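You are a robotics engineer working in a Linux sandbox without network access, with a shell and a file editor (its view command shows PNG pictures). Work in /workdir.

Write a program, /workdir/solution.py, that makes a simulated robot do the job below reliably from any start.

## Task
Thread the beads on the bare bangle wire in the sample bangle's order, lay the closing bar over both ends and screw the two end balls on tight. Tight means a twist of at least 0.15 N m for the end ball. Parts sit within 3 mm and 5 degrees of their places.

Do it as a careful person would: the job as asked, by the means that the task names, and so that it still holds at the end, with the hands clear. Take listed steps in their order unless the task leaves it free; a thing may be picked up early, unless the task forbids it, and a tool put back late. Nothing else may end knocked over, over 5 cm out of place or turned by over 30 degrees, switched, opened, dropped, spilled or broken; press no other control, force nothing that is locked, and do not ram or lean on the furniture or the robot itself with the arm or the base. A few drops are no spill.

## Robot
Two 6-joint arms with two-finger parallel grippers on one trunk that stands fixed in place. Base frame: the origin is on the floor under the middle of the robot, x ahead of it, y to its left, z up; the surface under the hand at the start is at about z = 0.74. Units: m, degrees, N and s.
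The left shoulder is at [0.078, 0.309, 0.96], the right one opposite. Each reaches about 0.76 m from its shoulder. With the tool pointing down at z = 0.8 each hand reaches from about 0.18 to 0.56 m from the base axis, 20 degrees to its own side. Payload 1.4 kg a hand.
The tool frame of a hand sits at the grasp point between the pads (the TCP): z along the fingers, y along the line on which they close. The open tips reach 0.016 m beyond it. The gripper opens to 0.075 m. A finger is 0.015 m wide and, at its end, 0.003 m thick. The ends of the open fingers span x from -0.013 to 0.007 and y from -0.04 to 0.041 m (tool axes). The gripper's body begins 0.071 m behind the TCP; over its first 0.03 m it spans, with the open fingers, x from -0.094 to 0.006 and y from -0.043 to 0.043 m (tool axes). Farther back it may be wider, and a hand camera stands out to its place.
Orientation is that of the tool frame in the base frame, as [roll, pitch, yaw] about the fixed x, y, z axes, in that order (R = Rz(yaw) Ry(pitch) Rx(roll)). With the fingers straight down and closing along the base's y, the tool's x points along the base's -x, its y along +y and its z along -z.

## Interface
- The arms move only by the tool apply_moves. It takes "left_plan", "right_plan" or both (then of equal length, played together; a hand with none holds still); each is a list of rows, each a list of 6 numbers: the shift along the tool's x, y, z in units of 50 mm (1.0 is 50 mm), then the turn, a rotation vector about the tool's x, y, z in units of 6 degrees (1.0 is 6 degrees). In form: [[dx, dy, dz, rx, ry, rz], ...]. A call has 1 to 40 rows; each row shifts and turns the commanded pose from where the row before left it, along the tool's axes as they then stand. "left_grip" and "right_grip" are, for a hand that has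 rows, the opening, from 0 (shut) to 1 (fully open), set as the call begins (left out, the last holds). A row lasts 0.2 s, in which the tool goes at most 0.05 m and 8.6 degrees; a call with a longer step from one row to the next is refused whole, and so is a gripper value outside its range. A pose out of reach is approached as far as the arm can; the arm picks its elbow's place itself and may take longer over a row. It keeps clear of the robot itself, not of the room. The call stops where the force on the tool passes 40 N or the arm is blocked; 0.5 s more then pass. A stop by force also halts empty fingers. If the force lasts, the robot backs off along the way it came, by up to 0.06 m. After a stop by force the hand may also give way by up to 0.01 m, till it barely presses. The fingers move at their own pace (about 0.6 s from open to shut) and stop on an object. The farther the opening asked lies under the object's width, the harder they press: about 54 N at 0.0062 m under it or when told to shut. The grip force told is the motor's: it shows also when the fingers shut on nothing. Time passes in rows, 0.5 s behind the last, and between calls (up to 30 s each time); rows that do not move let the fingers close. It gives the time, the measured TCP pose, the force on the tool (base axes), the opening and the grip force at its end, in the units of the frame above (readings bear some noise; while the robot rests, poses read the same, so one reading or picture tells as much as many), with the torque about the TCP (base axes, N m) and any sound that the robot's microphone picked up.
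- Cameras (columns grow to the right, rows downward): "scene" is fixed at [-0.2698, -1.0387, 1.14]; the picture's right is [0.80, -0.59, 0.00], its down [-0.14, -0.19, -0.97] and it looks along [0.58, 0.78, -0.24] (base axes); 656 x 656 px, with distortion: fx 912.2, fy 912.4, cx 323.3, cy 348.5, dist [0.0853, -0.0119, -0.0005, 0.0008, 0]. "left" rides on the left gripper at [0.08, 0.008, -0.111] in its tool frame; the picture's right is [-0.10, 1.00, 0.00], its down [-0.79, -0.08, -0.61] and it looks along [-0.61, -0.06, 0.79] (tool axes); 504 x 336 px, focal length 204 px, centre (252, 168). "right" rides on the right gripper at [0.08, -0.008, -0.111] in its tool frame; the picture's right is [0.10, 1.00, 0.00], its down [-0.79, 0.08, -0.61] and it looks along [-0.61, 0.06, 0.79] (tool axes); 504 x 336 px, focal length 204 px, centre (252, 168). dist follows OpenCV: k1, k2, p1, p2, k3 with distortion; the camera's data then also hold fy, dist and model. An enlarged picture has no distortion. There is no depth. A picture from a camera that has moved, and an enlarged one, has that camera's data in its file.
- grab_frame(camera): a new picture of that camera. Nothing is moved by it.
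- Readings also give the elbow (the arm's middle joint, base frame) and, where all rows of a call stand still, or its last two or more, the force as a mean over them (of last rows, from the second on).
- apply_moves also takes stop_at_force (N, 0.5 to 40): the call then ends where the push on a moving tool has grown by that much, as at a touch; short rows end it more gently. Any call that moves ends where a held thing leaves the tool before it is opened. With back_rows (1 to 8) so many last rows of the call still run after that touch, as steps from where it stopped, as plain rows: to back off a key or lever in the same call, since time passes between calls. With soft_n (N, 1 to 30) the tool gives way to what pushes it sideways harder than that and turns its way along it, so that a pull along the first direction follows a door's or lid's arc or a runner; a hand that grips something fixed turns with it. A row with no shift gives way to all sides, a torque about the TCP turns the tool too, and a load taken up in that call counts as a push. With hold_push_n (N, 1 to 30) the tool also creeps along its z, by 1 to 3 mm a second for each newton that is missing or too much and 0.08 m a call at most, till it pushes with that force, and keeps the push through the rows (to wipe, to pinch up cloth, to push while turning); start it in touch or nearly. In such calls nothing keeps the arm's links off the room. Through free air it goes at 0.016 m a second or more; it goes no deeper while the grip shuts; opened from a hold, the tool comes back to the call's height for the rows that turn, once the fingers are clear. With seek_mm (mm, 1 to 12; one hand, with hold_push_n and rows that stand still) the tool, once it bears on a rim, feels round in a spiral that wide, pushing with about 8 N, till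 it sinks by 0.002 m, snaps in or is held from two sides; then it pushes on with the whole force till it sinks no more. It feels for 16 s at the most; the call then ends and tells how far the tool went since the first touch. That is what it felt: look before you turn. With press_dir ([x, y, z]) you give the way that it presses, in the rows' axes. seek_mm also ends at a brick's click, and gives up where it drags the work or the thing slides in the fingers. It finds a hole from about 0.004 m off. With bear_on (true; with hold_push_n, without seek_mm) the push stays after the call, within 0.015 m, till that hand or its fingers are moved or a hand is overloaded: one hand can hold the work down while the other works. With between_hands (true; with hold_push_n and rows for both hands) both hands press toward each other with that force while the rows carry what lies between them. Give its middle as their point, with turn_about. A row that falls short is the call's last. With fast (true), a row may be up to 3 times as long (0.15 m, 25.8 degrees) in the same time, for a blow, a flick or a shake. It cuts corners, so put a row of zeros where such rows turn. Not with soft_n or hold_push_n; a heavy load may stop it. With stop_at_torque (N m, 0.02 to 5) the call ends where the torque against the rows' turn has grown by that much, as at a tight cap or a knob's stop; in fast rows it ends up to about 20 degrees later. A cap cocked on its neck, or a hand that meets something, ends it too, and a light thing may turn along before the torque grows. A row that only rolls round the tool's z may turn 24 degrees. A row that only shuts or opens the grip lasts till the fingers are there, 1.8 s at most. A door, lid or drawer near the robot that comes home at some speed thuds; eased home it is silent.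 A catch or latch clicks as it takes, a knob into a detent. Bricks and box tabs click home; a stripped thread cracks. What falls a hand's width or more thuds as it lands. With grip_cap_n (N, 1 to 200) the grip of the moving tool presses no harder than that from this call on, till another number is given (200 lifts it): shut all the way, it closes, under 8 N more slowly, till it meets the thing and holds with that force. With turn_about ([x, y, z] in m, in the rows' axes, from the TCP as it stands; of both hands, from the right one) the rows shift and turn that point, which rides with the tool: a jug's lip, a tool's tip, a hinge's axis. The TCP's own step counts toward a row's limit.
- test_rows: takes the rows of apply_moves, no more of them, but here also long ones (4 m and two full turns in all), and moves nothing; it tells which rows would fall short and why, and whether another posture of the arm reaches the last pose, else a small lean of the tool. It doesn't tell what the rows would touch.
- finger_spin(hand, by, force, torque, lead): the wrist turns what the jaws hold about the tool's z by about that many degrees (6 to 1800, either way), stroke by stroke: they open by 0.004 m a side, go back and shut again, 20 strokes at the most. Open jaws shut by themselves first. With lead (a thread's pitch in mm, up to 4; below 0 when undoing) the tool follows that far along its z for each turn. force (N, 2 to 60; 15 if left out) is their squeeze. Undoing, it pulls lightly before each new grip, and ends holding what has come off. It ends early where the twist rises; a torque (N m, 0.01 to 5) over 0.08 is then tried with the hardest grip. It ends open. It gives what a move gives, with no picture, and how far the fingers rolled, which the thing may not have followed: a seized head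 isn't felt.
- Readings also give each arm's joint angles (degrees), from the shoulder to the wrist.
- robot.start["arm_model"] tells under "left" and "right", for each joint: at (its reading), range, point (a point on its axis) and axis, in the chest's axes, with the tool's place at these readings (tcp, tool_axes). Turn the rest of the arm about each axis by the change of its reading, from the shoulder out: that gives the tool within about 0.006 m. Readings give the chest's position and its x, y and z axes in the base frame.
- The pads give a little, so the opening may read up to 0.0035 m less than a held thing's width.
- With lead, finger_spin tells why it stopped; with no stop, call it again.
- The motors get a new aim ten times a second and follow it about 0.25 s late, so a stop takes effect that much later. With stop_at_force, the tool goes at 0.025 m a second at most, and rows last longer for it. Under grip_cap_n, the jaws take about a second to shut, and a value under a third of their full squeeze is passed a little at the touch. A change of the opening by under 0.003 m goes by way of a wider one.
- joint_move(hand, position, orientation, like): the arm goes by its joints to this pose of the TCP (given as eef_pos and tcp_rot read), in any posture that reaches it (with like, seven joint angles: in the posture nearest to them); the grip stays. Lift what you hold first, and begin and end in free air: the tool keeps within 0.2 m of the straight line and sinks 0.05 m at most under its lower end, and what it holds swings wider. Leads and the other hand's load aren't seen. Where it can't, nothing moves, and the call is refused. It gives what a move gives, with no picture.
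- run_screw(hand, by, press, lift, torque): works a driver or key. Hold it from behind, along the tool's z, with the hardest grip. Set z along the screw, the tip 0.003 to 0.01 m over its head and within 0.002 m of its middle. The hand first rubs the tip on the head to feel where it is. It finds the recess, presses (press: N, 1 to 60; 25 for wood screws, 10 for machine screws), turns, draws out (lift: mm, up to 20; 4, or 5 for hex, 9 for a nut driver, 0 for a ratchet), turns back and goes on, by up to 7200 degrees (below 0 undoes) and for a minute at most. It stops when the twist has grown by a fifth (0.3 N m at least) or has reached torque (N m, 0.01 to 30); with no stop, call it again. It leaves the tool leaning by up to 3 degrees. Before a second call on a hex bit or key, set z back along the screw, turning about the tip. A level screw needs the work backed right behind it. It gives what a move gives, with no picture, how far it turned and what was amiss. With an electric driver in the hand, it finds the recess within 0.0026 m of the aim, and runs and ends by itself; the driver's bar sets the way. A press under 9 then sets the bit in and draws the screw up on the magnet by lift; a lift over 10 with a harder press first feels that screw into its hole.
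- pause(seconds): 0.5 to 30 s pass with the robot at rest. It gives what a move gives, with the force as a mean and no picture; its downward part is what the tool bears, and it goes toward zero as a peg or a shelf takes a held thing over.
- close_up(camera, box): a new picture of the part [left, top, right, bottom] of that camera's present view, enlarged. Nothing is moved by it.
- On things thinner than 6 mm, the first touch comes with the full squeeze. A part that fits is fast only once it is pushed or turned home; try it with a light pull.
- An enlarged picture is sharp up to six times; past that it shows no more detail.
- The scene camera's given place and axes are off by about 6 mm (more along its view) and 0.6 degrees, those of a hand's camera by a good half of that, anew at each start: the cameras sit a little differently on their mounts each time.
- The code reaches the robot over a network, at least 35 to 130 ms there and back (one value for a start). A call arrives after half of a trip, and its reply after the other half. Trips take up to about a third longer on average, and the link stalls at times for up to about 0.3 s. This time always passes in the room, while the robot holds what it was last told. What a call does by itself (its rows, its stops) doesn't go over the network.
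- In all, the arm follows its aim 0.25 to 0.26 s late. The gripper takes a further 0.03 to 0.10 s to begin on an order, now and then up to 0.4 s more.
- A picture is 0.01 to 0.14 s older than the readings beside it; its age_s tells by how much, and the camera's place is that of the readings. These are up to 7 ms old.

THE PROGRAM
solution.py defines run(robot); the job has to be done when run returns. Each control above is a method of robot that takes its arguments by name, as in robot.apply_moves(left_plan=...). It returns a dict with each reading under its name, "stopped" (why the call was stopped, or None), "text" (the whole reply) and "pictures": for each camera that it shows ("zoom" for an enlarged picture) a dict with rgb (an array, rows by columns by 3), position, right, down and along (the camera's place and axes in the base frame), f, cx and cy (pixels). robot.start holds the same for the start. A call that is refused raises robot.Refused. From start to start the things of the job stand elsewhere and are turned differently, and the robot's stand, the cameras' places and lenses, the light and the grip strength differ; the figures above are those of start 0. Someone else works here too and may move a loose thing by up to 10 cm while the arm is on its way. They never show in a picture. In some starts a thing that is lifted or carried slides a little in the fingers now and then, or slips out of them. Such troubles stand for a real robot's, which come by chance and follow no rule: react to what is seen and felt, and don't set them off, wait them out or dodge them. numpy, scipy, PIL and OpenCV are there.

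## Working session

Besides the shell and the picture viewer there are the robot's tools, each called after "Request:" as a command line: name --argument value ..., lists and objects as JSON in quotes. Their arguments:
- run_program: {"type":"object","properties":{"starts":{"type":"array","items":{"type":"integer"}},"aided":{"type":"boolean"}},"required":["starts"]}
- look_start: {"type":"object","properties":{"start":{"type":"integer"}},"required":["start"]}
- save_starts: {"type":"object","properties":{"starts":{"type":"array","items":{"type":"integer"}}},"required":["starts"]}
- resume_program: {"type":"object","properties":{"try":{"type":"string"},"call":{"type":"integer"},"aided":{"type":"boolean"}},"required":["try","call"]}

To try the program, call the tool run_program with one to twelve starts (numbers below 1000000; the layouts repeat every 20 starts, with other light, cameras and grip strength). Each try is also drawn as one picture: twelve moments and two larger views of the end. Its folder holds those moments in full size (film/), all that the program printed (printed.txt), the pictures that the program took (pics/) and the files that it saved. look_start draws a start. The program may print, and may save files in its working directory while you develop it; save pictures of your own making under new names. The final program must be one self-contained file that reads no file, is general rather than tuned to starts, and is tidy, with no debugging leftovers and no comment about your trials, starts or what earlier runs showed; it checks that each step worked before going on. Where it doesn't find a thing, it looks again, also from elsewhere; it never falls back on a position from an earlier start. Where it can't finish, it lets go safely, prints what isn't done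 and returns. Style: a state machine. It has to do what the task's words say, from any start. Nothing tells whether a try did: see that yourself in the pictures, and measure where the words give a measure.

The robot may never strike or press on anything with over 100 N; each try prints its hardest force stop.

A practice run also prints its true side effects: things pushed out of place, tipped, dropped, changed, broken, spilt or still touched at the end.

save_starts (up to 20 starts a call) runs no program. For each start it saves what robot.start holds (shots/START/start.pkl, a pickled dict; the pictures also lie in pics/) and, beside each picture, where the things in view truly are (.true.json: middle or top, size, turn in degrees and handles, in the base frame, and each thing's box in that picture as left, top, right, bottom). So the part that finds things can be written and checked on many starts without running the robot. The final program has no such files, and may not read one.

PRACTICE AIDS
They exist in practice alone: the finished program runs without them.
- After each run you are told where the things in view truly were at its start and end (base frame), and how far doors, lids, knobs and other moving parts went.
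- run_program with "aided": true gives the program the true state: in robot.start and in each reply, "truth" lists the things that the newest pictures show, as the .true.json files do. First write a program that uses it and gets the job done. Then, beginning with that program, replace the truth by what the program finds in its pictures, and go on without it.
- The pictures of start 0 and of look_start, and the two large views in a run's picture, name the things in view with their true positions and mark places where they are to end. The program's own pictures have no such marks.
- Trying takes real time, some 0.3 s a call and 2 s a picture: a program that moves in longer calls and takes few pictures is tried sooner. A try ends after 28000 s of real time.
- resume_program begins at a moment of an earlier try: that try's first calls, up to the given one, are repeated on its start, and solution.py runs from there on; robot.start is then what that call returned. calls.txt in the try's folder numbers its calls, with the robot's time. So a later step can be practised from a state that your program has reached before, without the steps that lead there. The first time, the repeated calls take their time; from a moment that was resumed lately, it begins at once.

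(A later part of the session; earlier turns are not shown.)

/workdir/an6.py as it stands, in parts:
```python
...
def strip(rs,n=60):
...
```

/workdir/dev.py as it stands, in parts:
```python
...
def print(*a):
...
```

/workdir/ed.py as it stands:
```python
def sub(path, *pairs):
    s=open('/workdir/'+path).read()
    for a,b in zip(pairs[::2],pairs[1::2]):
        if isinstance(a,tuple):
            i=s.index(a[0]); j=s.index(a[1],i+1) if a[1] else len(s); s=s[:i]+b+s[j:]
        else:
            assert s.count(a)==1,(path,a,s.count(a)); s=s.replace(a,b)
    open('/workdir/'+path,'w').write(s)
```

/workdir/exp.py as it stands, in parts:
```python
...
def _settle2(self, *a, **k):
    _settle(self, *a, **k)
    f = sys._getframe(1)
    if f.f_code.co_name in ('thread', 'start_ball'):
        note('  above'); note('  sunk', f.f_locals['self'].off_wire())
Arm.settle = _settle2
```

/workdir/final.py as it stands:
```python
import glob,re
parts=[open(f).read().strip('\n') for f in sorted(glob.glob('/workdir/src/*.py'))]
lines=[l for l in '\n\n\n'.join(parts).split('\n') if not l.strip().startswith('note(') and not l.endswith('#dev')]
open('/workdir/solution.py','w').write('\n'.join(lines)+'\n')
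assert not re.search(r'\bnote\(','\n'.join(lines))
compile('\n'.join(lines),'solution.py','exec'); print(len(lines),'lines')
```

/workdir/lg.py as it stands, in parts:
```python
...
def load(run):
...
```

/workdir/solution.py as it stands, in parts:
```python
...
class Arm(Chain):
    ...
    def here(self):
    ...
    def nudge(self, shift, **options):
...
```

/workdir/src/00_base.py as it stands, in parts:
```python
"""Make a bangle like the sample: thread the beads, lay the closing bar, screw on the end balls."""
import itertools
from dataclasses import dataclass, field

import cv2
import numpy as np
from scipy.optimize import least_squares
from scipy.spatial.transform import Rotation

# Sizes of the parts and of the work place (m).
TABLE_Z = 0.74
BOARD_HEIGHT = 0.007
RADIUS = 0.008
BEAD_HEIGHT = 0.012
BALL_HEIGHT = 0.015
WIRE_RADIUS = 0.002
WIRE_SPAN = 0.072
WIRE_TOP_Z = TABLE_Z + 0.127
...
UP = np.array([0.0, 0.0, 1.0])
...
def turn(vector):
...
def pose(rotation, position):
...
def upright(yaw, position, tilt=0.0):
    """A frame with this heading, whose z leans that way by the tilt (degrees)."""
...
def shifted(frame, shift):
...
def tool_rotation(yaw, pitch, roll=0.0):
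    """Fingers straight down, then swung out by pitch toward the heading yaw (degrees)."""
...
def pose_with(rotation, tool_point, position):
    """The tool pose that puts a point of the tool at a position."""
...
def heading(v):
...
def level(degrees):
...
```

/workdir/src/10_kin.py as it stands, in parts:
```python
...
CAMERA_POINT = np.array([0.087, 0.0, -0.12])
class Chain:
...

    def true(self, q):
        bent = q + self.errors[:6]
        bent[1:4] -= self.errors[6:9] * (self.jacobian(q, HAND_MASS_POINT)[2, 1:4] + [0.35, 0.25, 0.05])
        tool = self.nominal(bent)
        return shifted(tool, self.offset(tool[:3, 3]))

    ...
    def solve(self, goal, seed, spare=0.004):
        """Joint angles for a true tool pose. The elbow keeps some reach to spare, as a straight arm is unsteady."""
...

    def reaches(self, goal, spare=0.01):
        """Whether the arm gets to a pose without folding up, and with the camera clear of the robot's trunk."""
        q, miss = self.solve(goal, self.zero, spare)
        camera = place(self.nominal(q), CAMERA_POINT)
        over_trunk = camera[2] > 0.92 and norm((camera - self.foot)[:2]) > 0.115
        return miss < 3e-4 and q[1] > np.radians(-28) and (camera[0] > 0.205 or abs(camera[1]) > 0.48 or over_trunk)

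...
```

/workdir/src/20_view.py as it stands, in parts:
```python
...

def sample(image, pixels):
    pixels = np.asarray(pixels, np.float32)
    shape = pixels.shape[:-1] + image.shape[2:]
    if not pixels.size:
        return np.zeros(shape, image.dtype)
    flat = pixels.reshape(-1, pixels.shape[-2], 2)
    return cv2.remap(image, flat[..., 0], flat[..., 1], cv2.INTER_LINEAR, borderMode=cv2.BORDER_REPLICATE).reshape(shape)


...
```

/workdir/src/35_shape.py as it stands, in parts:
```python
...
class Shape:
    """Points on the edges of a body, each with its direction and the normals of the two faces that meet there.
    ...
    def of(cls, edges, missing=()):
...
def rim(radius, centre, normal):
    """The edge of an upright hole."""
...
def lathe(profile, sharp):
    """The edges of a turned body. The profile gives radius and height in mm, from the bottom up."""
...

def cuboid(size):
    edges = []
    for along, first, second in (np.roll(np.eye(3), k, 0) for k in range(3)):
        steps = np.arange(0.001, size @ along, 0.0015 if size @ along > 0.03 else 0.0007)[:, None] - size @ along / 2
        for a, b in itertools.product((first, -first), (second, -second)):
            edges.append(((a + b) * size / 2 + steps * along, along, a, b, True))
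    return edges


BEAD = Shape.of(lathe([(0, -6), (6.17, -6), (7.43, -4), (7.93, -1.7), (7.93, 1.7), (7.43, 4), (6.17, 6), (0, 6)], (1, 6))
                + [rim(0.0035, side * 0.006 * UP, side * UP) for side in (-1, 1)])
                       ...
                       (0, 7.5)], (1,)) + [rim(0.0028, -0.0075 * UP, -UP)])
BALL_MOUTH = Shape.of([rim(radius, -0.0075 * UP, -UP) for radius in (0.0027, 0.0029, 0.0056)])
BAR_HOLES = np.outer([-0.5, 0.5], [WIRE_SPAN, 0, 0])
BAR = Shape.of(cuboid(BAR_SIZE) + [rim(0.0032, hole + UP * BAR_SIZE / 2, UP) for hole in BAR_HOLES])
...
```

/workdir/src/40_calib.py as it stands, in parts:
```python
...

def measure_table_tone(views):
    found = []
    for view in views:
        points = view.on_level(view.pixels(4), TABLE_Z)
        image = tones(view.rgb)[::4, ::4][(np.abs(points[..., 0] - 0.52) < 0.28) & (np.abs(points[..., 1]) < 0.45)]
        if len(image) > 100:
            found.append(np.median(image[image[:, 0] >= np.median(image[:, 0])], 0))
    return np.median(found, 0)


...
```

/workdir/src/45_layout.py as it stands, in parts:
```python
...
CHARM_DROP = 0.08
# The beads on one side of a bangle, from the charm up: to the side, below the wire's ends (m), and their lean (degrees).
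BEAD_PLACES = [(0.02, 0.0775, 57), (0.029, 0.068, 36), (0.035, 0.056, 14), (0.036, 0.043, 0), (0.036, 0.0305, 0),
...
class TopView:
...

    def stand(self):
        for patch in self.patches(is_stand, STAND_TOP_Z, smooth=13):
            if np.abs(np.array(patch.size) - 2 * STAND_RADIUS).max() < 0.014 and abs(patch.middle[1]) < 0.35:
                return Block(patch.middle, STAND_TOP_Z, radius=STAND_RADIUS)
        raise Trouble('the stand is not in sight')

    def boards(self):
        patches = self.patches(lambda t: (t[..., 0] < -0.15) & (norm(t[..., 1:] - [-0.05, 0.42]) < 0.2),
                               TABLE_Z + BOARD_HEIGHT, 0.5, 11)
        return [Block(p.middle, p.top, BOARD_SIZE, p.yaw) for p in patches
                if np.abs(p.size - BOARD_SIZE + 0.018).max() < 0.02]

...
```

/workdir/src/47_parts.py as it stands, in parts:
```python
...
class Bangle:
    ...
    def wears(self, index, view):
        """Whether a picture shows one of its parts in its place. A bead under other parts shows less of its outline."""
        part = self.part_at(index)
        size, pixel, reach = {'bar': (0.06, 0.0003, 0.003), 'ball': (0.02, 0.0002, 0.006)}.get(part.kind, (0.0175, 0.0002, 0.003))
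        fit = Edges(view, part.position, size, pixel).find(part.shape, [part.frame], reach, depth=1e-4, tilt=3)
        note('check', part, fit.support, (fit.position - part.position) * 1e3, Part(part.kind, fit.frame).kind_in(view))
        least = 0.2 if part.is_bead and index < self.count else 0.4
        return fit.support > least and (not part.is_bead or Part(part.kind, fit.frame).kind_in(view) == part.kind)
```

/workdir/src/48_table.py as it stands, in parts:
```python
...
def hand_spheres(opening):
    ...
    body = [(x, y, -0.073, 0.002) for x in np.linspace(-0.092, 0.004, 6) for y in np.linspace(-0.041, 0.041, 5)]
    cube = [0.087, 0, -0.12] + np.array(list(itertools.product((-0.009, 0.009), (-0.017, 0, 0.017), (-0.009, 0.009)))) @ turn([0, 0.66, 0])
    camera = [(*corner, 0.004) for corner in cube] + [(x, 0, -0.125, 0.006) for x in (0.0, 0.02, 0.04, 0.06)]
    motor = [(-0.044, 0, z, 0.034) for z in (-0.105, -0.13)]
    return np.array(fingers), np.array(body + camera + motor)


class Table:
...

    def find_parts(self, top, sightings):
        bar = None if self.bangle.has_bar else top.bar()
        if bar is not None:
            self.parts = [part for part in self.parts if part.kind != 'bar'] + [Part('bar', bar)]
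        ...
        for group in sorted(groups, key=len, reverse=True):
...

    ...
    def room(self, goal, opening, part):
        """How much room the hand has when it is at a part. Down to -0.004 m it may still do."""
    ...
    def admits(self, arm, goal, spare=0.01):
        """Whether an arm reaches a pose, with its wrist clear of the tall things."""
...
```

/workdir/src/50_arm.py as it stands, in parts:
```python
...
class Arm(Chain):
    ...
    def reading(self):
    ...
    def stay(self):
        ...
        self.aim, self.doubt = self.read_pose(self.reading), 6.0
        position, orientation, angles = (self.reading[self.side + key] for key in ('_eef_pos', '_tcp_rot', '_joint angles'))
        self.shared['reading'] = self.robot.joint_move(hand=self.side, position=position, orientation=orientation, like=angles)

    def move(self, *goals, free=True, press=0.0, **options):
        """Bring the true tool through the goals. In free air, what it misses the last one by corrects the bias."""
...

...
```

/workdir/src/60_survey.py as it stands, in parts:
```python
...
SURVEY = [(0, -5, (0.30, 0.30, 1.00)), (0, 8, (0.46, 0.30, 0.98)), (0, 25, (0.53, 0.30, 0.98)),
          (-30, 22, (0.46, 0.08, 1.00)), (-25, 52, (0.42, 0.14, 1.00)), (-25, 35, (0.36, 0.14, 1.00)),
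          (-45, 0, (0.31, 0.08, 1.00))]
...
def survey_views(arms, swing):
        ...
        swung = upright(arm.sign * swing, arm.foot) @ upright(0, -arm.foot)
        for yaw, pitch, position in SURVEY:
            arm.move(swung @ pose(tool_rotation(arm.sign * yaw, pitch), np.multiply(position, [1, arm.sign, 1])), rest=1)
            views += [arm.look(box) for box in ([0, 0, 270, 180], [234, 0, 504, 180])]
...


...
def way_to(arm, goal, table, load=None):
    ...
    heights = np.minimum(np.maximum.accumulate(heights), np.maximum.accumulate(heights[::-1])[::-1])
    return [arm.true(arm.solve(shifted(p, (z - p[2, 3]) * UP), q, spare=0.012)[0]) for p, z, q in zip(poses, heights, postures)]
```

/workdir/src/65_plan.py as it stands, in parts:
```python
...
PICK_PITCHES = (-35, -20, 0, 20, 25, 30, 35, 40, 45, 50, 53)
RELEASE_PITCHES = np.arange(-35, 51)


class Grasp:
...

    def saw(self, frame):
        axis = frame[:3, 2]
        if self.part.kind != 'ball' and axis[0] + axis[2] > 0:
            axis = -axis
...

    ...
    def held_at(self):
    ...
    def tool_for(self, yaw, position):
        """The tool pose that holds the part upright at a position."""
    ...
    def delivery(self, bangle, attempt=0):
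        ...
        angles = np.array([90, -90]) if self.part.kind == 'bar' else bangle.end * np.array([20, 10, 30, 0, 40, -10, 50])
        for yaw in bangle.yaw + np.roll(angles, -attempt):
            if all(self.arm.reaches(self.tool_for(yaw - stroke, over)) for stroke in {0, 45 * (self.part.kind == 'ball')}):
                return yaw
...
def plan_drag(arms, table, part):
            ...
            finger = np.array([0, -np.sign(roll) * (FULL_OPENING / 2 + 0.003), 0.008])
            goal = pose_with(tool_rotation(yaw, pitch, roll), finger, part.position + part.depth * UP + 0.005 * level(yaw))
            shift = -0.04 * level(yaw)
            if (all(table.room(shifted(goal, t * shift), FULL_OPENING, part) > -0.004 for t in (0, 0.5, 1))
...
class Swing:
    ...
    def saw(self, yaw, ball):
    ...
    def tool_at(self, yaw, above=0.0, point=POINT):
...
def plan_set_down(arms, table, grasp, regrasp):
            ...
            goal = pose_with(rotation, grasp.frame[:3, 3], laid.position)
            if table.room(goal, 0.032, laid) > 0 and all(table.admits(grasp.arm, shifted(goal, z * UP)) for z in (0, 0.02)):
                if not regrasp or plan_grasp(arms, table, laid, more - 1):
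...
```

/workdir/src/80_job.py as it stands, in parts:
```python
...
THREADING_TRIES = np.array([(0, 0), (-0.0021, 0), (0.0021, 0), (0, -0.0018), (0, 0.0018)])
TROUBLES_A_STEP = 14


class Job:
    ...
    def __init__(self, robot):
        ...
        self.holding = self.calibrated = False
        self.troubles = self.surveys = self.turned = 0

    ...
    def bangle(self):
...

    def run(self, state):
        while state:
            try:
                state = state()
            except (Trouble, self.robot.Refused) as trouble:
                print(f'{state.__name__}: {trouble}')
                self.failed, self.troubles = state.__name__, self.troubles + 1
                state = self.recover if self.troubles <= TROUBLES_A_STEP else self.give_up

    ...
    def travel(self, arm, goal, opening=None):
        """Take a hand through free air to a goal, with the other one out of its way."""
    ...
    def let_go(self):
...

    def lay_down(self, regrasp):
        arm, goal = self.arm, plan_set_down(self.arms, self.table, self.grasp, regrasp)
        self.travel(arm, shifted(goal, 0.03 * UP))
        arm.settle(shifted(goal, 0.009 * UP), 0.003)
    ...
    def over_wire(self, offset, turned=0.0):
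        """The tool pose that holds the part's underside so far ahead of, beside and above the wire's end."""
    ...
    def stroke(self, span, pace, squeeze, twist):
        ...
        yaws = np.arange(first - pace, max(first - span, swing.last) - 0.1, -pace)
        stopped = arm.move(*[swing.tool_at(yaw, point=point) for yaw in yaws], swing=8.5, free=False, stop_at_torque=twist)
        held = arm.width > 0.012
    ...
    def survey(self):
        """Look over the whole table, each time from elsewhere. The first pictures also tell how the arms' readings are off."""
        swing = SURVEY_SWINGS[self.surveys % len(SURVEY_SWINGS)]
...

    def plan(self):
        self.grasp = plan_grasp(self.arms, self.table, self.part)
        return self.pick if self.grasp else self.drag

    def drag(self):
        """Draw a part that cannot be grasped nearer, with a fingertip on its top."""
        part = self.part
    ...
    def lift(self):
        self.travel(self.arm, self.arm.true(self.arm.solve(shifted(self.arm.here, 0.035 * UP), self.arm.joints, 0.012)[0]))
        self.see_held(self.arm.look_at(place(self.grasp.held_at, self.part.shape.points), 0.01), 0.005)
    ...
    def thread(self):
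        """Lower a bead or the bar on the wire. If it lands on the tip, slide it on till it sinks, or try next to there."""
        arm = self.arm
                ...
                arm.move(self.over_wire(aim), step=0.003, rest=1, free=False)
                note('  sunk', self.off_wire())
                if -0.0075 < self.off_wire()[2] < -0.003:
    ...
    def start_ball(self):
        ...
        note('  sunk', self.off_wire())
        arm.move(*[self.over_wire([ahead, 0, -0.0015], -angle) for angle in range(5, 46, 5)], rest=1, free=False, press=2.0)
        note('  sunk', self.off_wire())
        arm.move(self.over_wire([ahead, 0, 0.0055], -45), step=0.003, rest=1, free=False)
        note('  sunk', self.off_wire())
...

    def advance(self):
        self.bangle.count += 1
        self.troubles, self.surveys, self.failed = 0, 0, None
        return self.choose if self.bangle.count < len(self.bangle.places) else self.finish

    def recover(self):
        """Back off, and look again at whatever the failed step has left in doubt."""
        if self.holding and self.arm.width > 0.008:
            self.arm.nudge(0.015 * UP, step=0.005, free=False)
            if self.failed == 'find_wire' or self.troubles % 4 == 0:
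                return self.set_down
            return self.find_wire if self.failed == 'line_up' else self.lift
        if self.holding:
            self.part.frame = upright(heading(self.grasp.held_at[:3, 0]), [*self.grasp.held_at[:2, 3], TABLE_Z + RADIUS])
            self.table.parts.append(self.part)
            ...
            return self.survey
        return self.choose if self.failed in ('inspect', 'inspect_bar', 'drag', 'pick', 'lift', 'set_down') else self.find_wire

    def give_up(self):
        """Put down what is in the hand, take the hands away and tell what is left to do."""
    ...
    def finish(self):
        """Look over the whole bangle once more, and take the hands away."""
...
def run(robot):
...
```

```bash
cd /workdir && cat > /tmp/e.py <<'E'
from ed import sub
sub('src/00_base.py',"WIRE_RADIUS = 0.002\n","",
'''"""Make a bangle like the sample: thread the beads, lay the closing bar, screw on the end balls."""''',
'''"""Make a bangle like the sample: thread the beads, lay the closing bar, screw on the end balls.

The state machine is the class Job at the end of the file. Its usual way is

    survey -> find_wire -> read_sample, then for each part
    choose -> inspect -> plan -> pick -> lift -> line_up
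        -> thread                                             (a bead or the bar)
        -> start_ball -> measure_swing -> run_down -> tighten (an end ball)
    -> check -> advance, and at last finish.

A part that lies badly goes through drag or set_down first. A step that fails leads to recover, and too many
such steps to give_up. The arms' readings are a little off, so the hand's camera leads every fine move.
Lengths are in m and angles in degrees, but for joint angles, which are in radians.
"""''')
sub('src/20_view.py',
'''def sample(image, pixels):
''','''def sample(image, pixels):
    """The image's values at these places."""
''',
"    return cv2.remap(image, flat[..., 0], flat[..., 1], cv2.INTER_LINEAR, borderMode=cv2.BORDER_REPLICATE).reshape(shape)",
"    values = cv2.remap(image, flat[..., 0], flat[..., 1], cv2.INTER_LINEAR, borderMode=cv2.BORDER_REPLICATE)\n    return values.reshape(shape)")
sub('src/10_kin.py',"    def true(self, q):\n",'    def true(self, q):\n        """Where the tool truly is at these readings."""\n')
sub('src/35_shape.py',
"def cuboid(size):\n",'def cuboid(size):\n    """The edges of a box."""\n',
("BEAD = Shape.of(","BALL_MOUTH ="),
'''BEAD_PROFILE = [(0, -6), (6.17, -6), (7.43, -4), (7.93, -1.7), (7.93, 1.7), (7.43, 4), (6.17, 6), (0, 6)]
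BALL_PROFILE = [(0, -7.5), (5.58, -7.5), (7.3, -5.1), (7.95, -2), (7.95, 1.75), (6.8, 5.3), (4.15, 7.5), (0, 7.5)]
BEAD = Shape.of(lathe(BEAD_PROFILE, (1, 6)) + [rim(0.0035, side * 0.006 * UP, side * UP) for side in (-1, 1)])
BALL = Shape.of(lathe(BALL_PROFILE, (1,)) + [rim(0.0028, -0.0075 * UP, -UP)])
''')
sub('src/40_calib.py',"def measure_table_tone(views):\n",'def measure_table_tone(views):\n    """The tone in which a camera shows the bare table."""\n')
sub('src/45_layout.py',
"# The beads on one side of a bangle, from the charm up: to the side, below the wire's ends (m), and their lean (degrees).",
"# The beads on one side of a bangle, from the charm up: how far aside, how far below the wire's ends, and their lean.",
"    def stand(self):\n",'    def stand(self):\n        """The round foot of the stand that holds the bare wire."""\n',
"    def boards(self):\n",'    def boards(self):\n        """The grey beading boards."""\n')
sub('src/47_parts.py',
"        size, pixel, reach = {'bar': (0.06, 0.0003, 0.003), 'ball': (0.02, 0.0002, 0.006)}.get(part.kind, (0.0175, 0.0002, 0.003))",
"        size, pixel, reach = {BAR: (0.06, 0.0003, 0.003), BALL: (0.02, 0.0002, 0.006),\n                              BEAD: (0.0175, 0.0002, 0.003)}[part.shape]")
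sub('src/48_table.py',
"    cube = [0.087, 0, -0.12] + np.array(list(itertools.product((-0.009, 0.009), (-0.017, 0, 0.017), (-0.009, 0.009)))) @ turn([0, 0.66, 0])\n    camera = [(*corner, 0.004) for corner in cube] + [(x, 0, -0.125, 0.006) for x in (0.0, 0.02, 0.04, 0.06)]",
"    cube = np.array(list(itertools.product((-0.009, 0.009), (-0.017, 0, 0.017), (-0.009, 0.009))))\n    camera = [(*corner, 0.004) for corner in CAMERA_POINT + cube @ turn([0, 0.66, 0])]\n    bracket = [(x, 0, -0.125, 0.006) for x in (0.0, 0.02, 0.04, 0.06)]",
"body + camera + motor","body + camera + bracket + motor",
"    def find_parts(self, top, sightings):\n",'    def find_parts(self, top, sightings):\n        """Find the loose parts: the bar, the beads and the balls."""\n')
sub('src/50_arm.py',
("        position, orientation, angles = (","    def move(self"),
'''        position, rotation, angles = (self.reading[self.side + k] for k in ('_eef_pos', '_tcp_rot', '_joint angles'))
        self.shared['reading'] = self.robot.joint_move(hand=self.side, position=position, orientation=rotation,
                                                       like=angles)

''')
sub('src/10_kin.py',
"    def reaches(self, goal, spare=0.01):",
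'''    def nearest(self, goal, seed):
        """The pose nearest to a goal that the arm gets to with ease."""
        return self.true(self.solve(goal, seed, spare=0.012)[0])

    def reaches(self, goal, spare=0.01):''')
sub('src/60_survey.py',
"            arm.move(swung @ pose(tool_rotation(arm.sign * yaw, pitch), np.multiply(position, [1, arm.sign, 1])), rest=1)",
"            arm.move(swung @ pose(tool_rotation(arm.sign * yaw, pitch), [x, arm.sign * y, z]), rest=1)",
"for yaw, pitch, position in SURVEY","for yaw, pitch, (x, y, z) in SURVEY",
"    return [arm.true(arm.solve(shifted(p, (z - p[2, 3]) * UP), q, spare=0.012)[0]) for p, z, q in zip(poses, heights, postures)]",
"    return [arm.nearest(shifted(p, (z - p[2, 3]) * UP), q) for p, z, q in zip(poses, heights, postures)]")
sub('src/65_plan.py',
"    def saw(self, frame):\n",'    def saw(self, frame):\n        """Take over where the part was seen in the tool\'s axes, as far as the flat pads allow it."""\n',
'''        for yaw in bangle.yaw + np.roll(angles, -attempt):
            if all(self.arm.reaches(self.tool_for(yaw - stroke, over)) for stroke in {0, 45 * (self.part.kind == 'ball')}):''',
'''        strokes = (0, FIRST_STROKE) if self.part.kind == 'ball' else (0,)
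        for yaw in bangle.yaw + np.roll(angles, -attempt):
            if all(self.arm.reaches(self.tool_for(yaw - stroke, over)) for stroke in strokes):''',
"RELEASE_PITCHES = np.arange(-35, 51)\n","RELEASE_PITCHES = np.arange(-35, 51)\nFIRST_STROKE = 45\n",
"            goal = pose_with(tool_rotation(yaw, pitch, roll), finger, part.position + part.depth * UP + 0.005 * level(yaw))\n            shift = -0.04 * level(yaw)",
"            hook, shift = part.position + part.depth * UP + 0.005 * level(yaw), -0.04 * level(yaw)\n            goal = pose_with(tool_rotation(yaw, pitch, roll), finger, hook)",
"            if table.room(goal, 0.032, laid) > 0 and all(table.admits(grasp.arm, shifted(goal, z * UP)) for z in (0, 0.02)):",
"            if (table.room(goal, 0.032, laid) > 0\n                    and all(table.admits(grasp.arm, shifted(goal, z * UP)) for z in (0, 0.02))):")
sub('src/80_job.py',
"TROUBLES_A_STEP = 14\n","TROUBLES_A_PART = 14\nGRASPS_A_PART = 24\n",
"self.troubles = self.surveys = self.turned = 0","self.troubles = self.surveys = self.grasps = self.turned = 0\n        self.setbacks = (Trouble, robot.Refused, ValueError, IndexError, cv2.error)",
"    def run(self, state):\n",'    def run(self, state):\n        """Go from state to state till one returns None."""\n',
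"            except (Trouble, self.robot.Refused) as trouble:\n                print(f'{state","            except self.setbacks as trouble:\n                print(f'{state",
"self.troubles <= TROUBLES_A_STEP","self.troubles <= TROUBLES_A_PART",
"        except (Trouble, self.robot.Refused) as trouble:\n            print(f'The hand","        except self.setbacks as trouble:\n            print(f'The hand",
"    def lay_down(self, regrasp):\n",'    def lay_down(self, regrasp):\n        """Lay the held part on a free spot of the table."""\n',
"        stopped = arm.move(*[swing.tool_at(yaw, point=point) for yaw in yaws], swing=8.5, free=False, stop_at_torque=twist)",
"        arc = [swing.tool_at(yaw, point=point) for yaw in yaws]\n        stopped = arm.move(*arc, swing=8.5, free=False, stop_at_torque=twist)",
'''"""Look over the whole table, each time from elsewhere. The first pictures also tell how the arms' readings are off."""''',
'''"""Look over the whole table, each time from elsewhere. The first pictures also calibrate the arms."""''',
'''    def plan(self):
        self.grasp =''','''    def plan(self):
        """Choose a hand and a grasp for the part."""
        self.grasps += 1
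        if self.grasps > GRASPS_A_PART:
            return self.give_up
        self.grasp =''',
"        self.travel(self.arm, self.arm.true(self.arm.solve(shifted(self.arm.here, 0.035 * UP), self.arm.joints, 0.012)[0]))",
'        """Lift the part, and see whether it is held so that it can go on the wire."""\n        self.travel(self.arm, self.arm.nearest(shifted(self.arm.here, 0.035 * UP), self.arm.joints))',
'''"""Lower a bead or the bar on the wire. If it lands on the tip, slide it on till it sinks, or try next to there."""''',
'''"""Lower a bead or the bar on the wire. If it lands on the tip, slide it till it sinks, or try nearby."""''',
"        arm.move(*[self.over_wire([ahead, 0, -0.0015], -angle) for angle in range(5, 46, 5)], rest=1, free=False, press=2.0)",
"        arc = [self.over_wire([ahead, 0, -0.0015], -angle) for angle in range(5, FIRST_STROKE + 1, 5)]\n        arm.move(*arc, rest=1, free=False, press=2.0)",
"[ahead, 0, 0.0055], -45)","[ahead, 0, 0.0055], -FIRST_STROKE)",
'''    def advance(self):
        self.bangle.count += 1
        self.troubles, self.surveys, self.failed = 0, 0, None''','''    def advance(self):
        """Count the part as done."""
        self.bangle.count += 1
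        self.troubles, self.surveys, self.grasps, self.failed = 0, 0, 0, None''',
"            self.part.frame = upright(heading(self.grasp.held_at[:3, 0]), [*self.grasp.held_at[:2, 3], TABLE_Z + RADIUS])",
"            lost_at = self.grasp.held_at\n            self.part.frame = upright(heading(lost_at[:3, 0]), [*lost_at[:2, 3], TABLE_Z + RADIUS])",
"        return self.choose if self.failed in ('inspect', 'inspect_bar', 'drag', 'pick', 'lift', 'set_down') else self.find_wire",
"        at_the_table = self.failed in ('inspect', 'inspect_bar', 'drag', 'pick', 'lift', 'set_down')\n        return self.choose if at_the_table else self.find_wire")
E
PYTHONPATH=. python3 /tmp/e.py && sed -i 's/TROUBLES_A_STEP/TROUBLES_A_PART/' barexp.py && python3 final.py && awk 'length>120{print FILENAME":"FNR": "length}' solution.py; python3 - <<'E'
import re,glob
num=lambda s:[float(x) for x in re.findall(r'-?\d+\.?\d*(?:e-?\d+)?',s)]
for f in sorted(glob.glob('/workdir/runs/03[01]*/trace.txt')):
    st='';seq=[];out=[]
    for l in open(f):
        if '>>' in l:
            if st=='start_ball': out.append(' '.join(seq)+('' if 'measure' in l else ' X'))
            st=l.split()[2];seq=[]
        elif '  true' in l and st=='start_ball':
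            n=num(l.split('true')[1]); seq.append('%.1f'%n[2] if len(n)>2 else '?')
        elif '  sunk' in l and st=='start_ball': seq.append(l.split('sunk')[1].strip()[-7:-1]+'/')
    print(f[14:26],out)
E
```

```text
1989 lines
030_start209 ['  0.00/ 2.5  -0.00/ -0.5  -0.00/ -0.5  -0.00/ -0.5', '  0.00/ 1.5  -0.00/ -0.5  -0.00/ -0.5  -0.00/ -0.5']
030_start216 ['  0.00/ -0.5  -0.00/ -0.5  -0.00/ -0.5   0.00/ -0.5', '  0.00/ 1.5  -0.00/ -0.5  -0.00/ -0.5   0.00/ -0.5']
030_start307 ['  0.00/ 1.5  -0.00/ -0.5  -0.00/ -0.5   0.00/ -0.5', '  0.00/ 1.5  -0.00/ -0.5  -0.00/ -0.5   0.00/ -0.5']
030_start314 ['  0.00/ 1.5  -0.00/ -0.5  -0.00/ -0.5   0.00/ -0.5', '  0.00/ 1.5  -0.00/ -0.5  -0.00/ -0.5   0.00/ -0.5']
030_start401 ['  0.00/ 1.5   0.00/ -0.5  -0.00/ -1.5   0.00/ 3.5 X', '  0.00/ 1.5  -0.00/ -0.5  -0.00/ -0.5  -0.00/ -0.5', '  0.00/ 1.5  -0.00/ -0.5  -0.00/ -0.5  -0.00/ -0.5']
030_start402 ['  0.00/ 1.5  -0.00/ -0.5   0.00/ -0.5   0.00/ -0.5', '  0.00/ 1.5  -0.00/ -0.5  -0.00/ -0.5   0.00/ -0.5']
030_start405 ['  0.00/ -0.5  -0.00/ -0.5  -0.00/ -0.5   0.00/ -0.5', '  0.00/ 1.5  -0.00/ -0.5  -0.00/ -0.5  -0.00/ -0.5']
030_start406 ['  0.00/ -0.5  -0.00/ -0.5  -0.00/ -0.5   0.00/ -0.5', '  0.00/ 1.5  -0.00/ -0.5  -0.00/ -0.5  -0.00/ -0.5']
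030_start408 ['  0.00/ 2.5  -0.00/ -0.5  -0.00/ -0.5  -0.00/ -0.5', '  0.00/ 2.5  -0.00/ -0.5  -0.00/ -0.5   0.00/ -0.5']
030_start411 ['  0.00/ 1.5  -0.00/ -0.5  -0.00/ -0.5  -0.00/ -0.5', '  0.00/ 2.5  -0.00/ -0.5  -0.00/ -0.5  -0.00/ -0.5']
030_start413 ['  0.00/ 3.5  -0.00/ -0.5  -0.00/ -0.5   0.00/ -0.5', '  0.00/ 1.5  -0.00/ -0.5  -0.00/ -0.5   0.00/ -0.5']
030_start415 ['  0.00/ 2.5  -0.00/ -0.5  -0.00/ -0.5  -0.00/ -0.5', '  0.00/ 1.5  -0.00/ -0.5  -0.00/ -0.5  -0.00/ -0.5']
031_start400 []
031_start403 ['  0.00/ 0.5  -0.00/ -0.5  -0.00/ -0.5   0.00/ -0.5', '  0.00/ 1.5  -0.00/ -0.5  -0.00/ -0.5   0.00/ -0.5']
031_start404 []
031_start410 []
031_start412 []
031_start416 []
031_start417 ['  0.00/ 2.5  -0.00/ -0.5  -0.00/ -0.5  -0.00/ -0.5', '  0.00/ 1.5  -0.00/ -0.5  -0.00/ -0.5   0.00/ -0.5']
031_start418 []
031_start419 []
031_start427 ['  0.00/ 1.5  -0.00/ -0.5  -0.00/ -0.5  -0.00/ -0.5', '  0.00/ 2.5  -0.00/ -0.5  -0.00/ -0.5   0.00/ -0.5']
```

```bash
cd /workdir && sed -i "s/note('  sunk', self.off_wire())/note('  sunk', self.off_wire() * 1e3)/" src/80_job.py && sed -i "s/f.f_locals\['self'\].off_wire())/f.f_locals['self'].off_wire() * 1e3)/" exp.py && python3 - <<'E'
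import pickle,glob,numpy as np
o=[]
for f in sorted(glob.glob('/workdir/runs/0[23][019]*/moves.pkl')):
    if f[14:17]<'029': continue
    M=pickle.load(open(f,'rb'))
    for i in range(1,len(M)-1):
        if M[i][1]==9 and not M[i][2] and not M[i+1][2] and not M[i-1][2]: o.append('%.1f/%.1f'%(M[i][7][2]*1e3-1.5,M[i+1][7][2]*1e3+5.5))
print(*o)
E
```

```text
-0.5/1.7 -1.3/-0.4 -0.5/0.2 -0.9/-0.4 -0.6/-0.0 -0.3/1.4 -1.5/-0.7 -1.0/-0.5 -1.9/-0.3 -1.6/-0.2 -1.7/0.0 -1.0/0.5 -1.0/-0.1 -0.3/0.7 -0.5/0.4 -0.7/0.7 -1.8/-0.1 0.0/1.7 -0.5/-0.2 0.5/0.9 -1.0/0.3 -2.6/-1.2 -2.1/-0.6 -1.5/-0.6 -0.4/0.8 -1.2/0.4 -0.9/0.9 -1.3/0.0 -0.1/0.9 -1.1/0.7 -1.6/4.3 -1.6/0.0 -1.4/-1.1 0.2/1.4 -1.4/0.5 -0.4/0.6 -0.5/-0.3 -0.2/0.7 -1.8/-0.2 -1.5/-0.3 -1.1/0.2 -1.4/-0.5 -1.9/-0.9 -1.1/0.2 -0.5/0.6 -1.6/-1.1 -1.8/-0.3 -0.7/0.5 -0.7/0.8 -1.5/-0.7 -1.5/0.2 -0.5/-0.0 -0.2/1.5
```

```bash
cd /workdir && cat > /tmp/e.py <<'E'
from ed import sub
sub('src/80_job.py',
'''        if self.holding and self.arm.width > 0.008:
            self.arm.nudge(0.015 * UP, step=0.005, free=False)
            if self.failed == 'find_wire' or self.troubles % 4 == 0:
                return self.set_down
            return self.find_wire if self.failed == 'line_up' else self.lift
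        if self.holding:''',
'''        if self.holding and self.arm.width > 0.008:
            return self.draw_back
        if self.holding:''',
'''    def give_up(self):''',
'''    def draw_back(self):
        """Raise the held part for a new try. A ball that does not come along is on its thread after all."""
        arm, before = self.arm, self.arm.here
        arm.nudge(0.011 * UP, step=0.004, rest=1, free=False)
        if self.failed == 'start_ball' and arm.here[2, 3] - before[2, 3] < 0.005:
            arm.move(before, free=False)
            self.let_go()
            return self.find_wire
        if self.failed == 'find_wire' or self.troubles % 4 == 0:
            return self.set_down
        return self.find_wire if self.failed == 'line_up' else self.lift

    def give_up(self):''')
E
PYTHONPATH=. python3 /tmp/e.py && python3 final.py && cp solution.py old/solution_033.py && cp -r src old/src_033
```

```text
1998 lines
```

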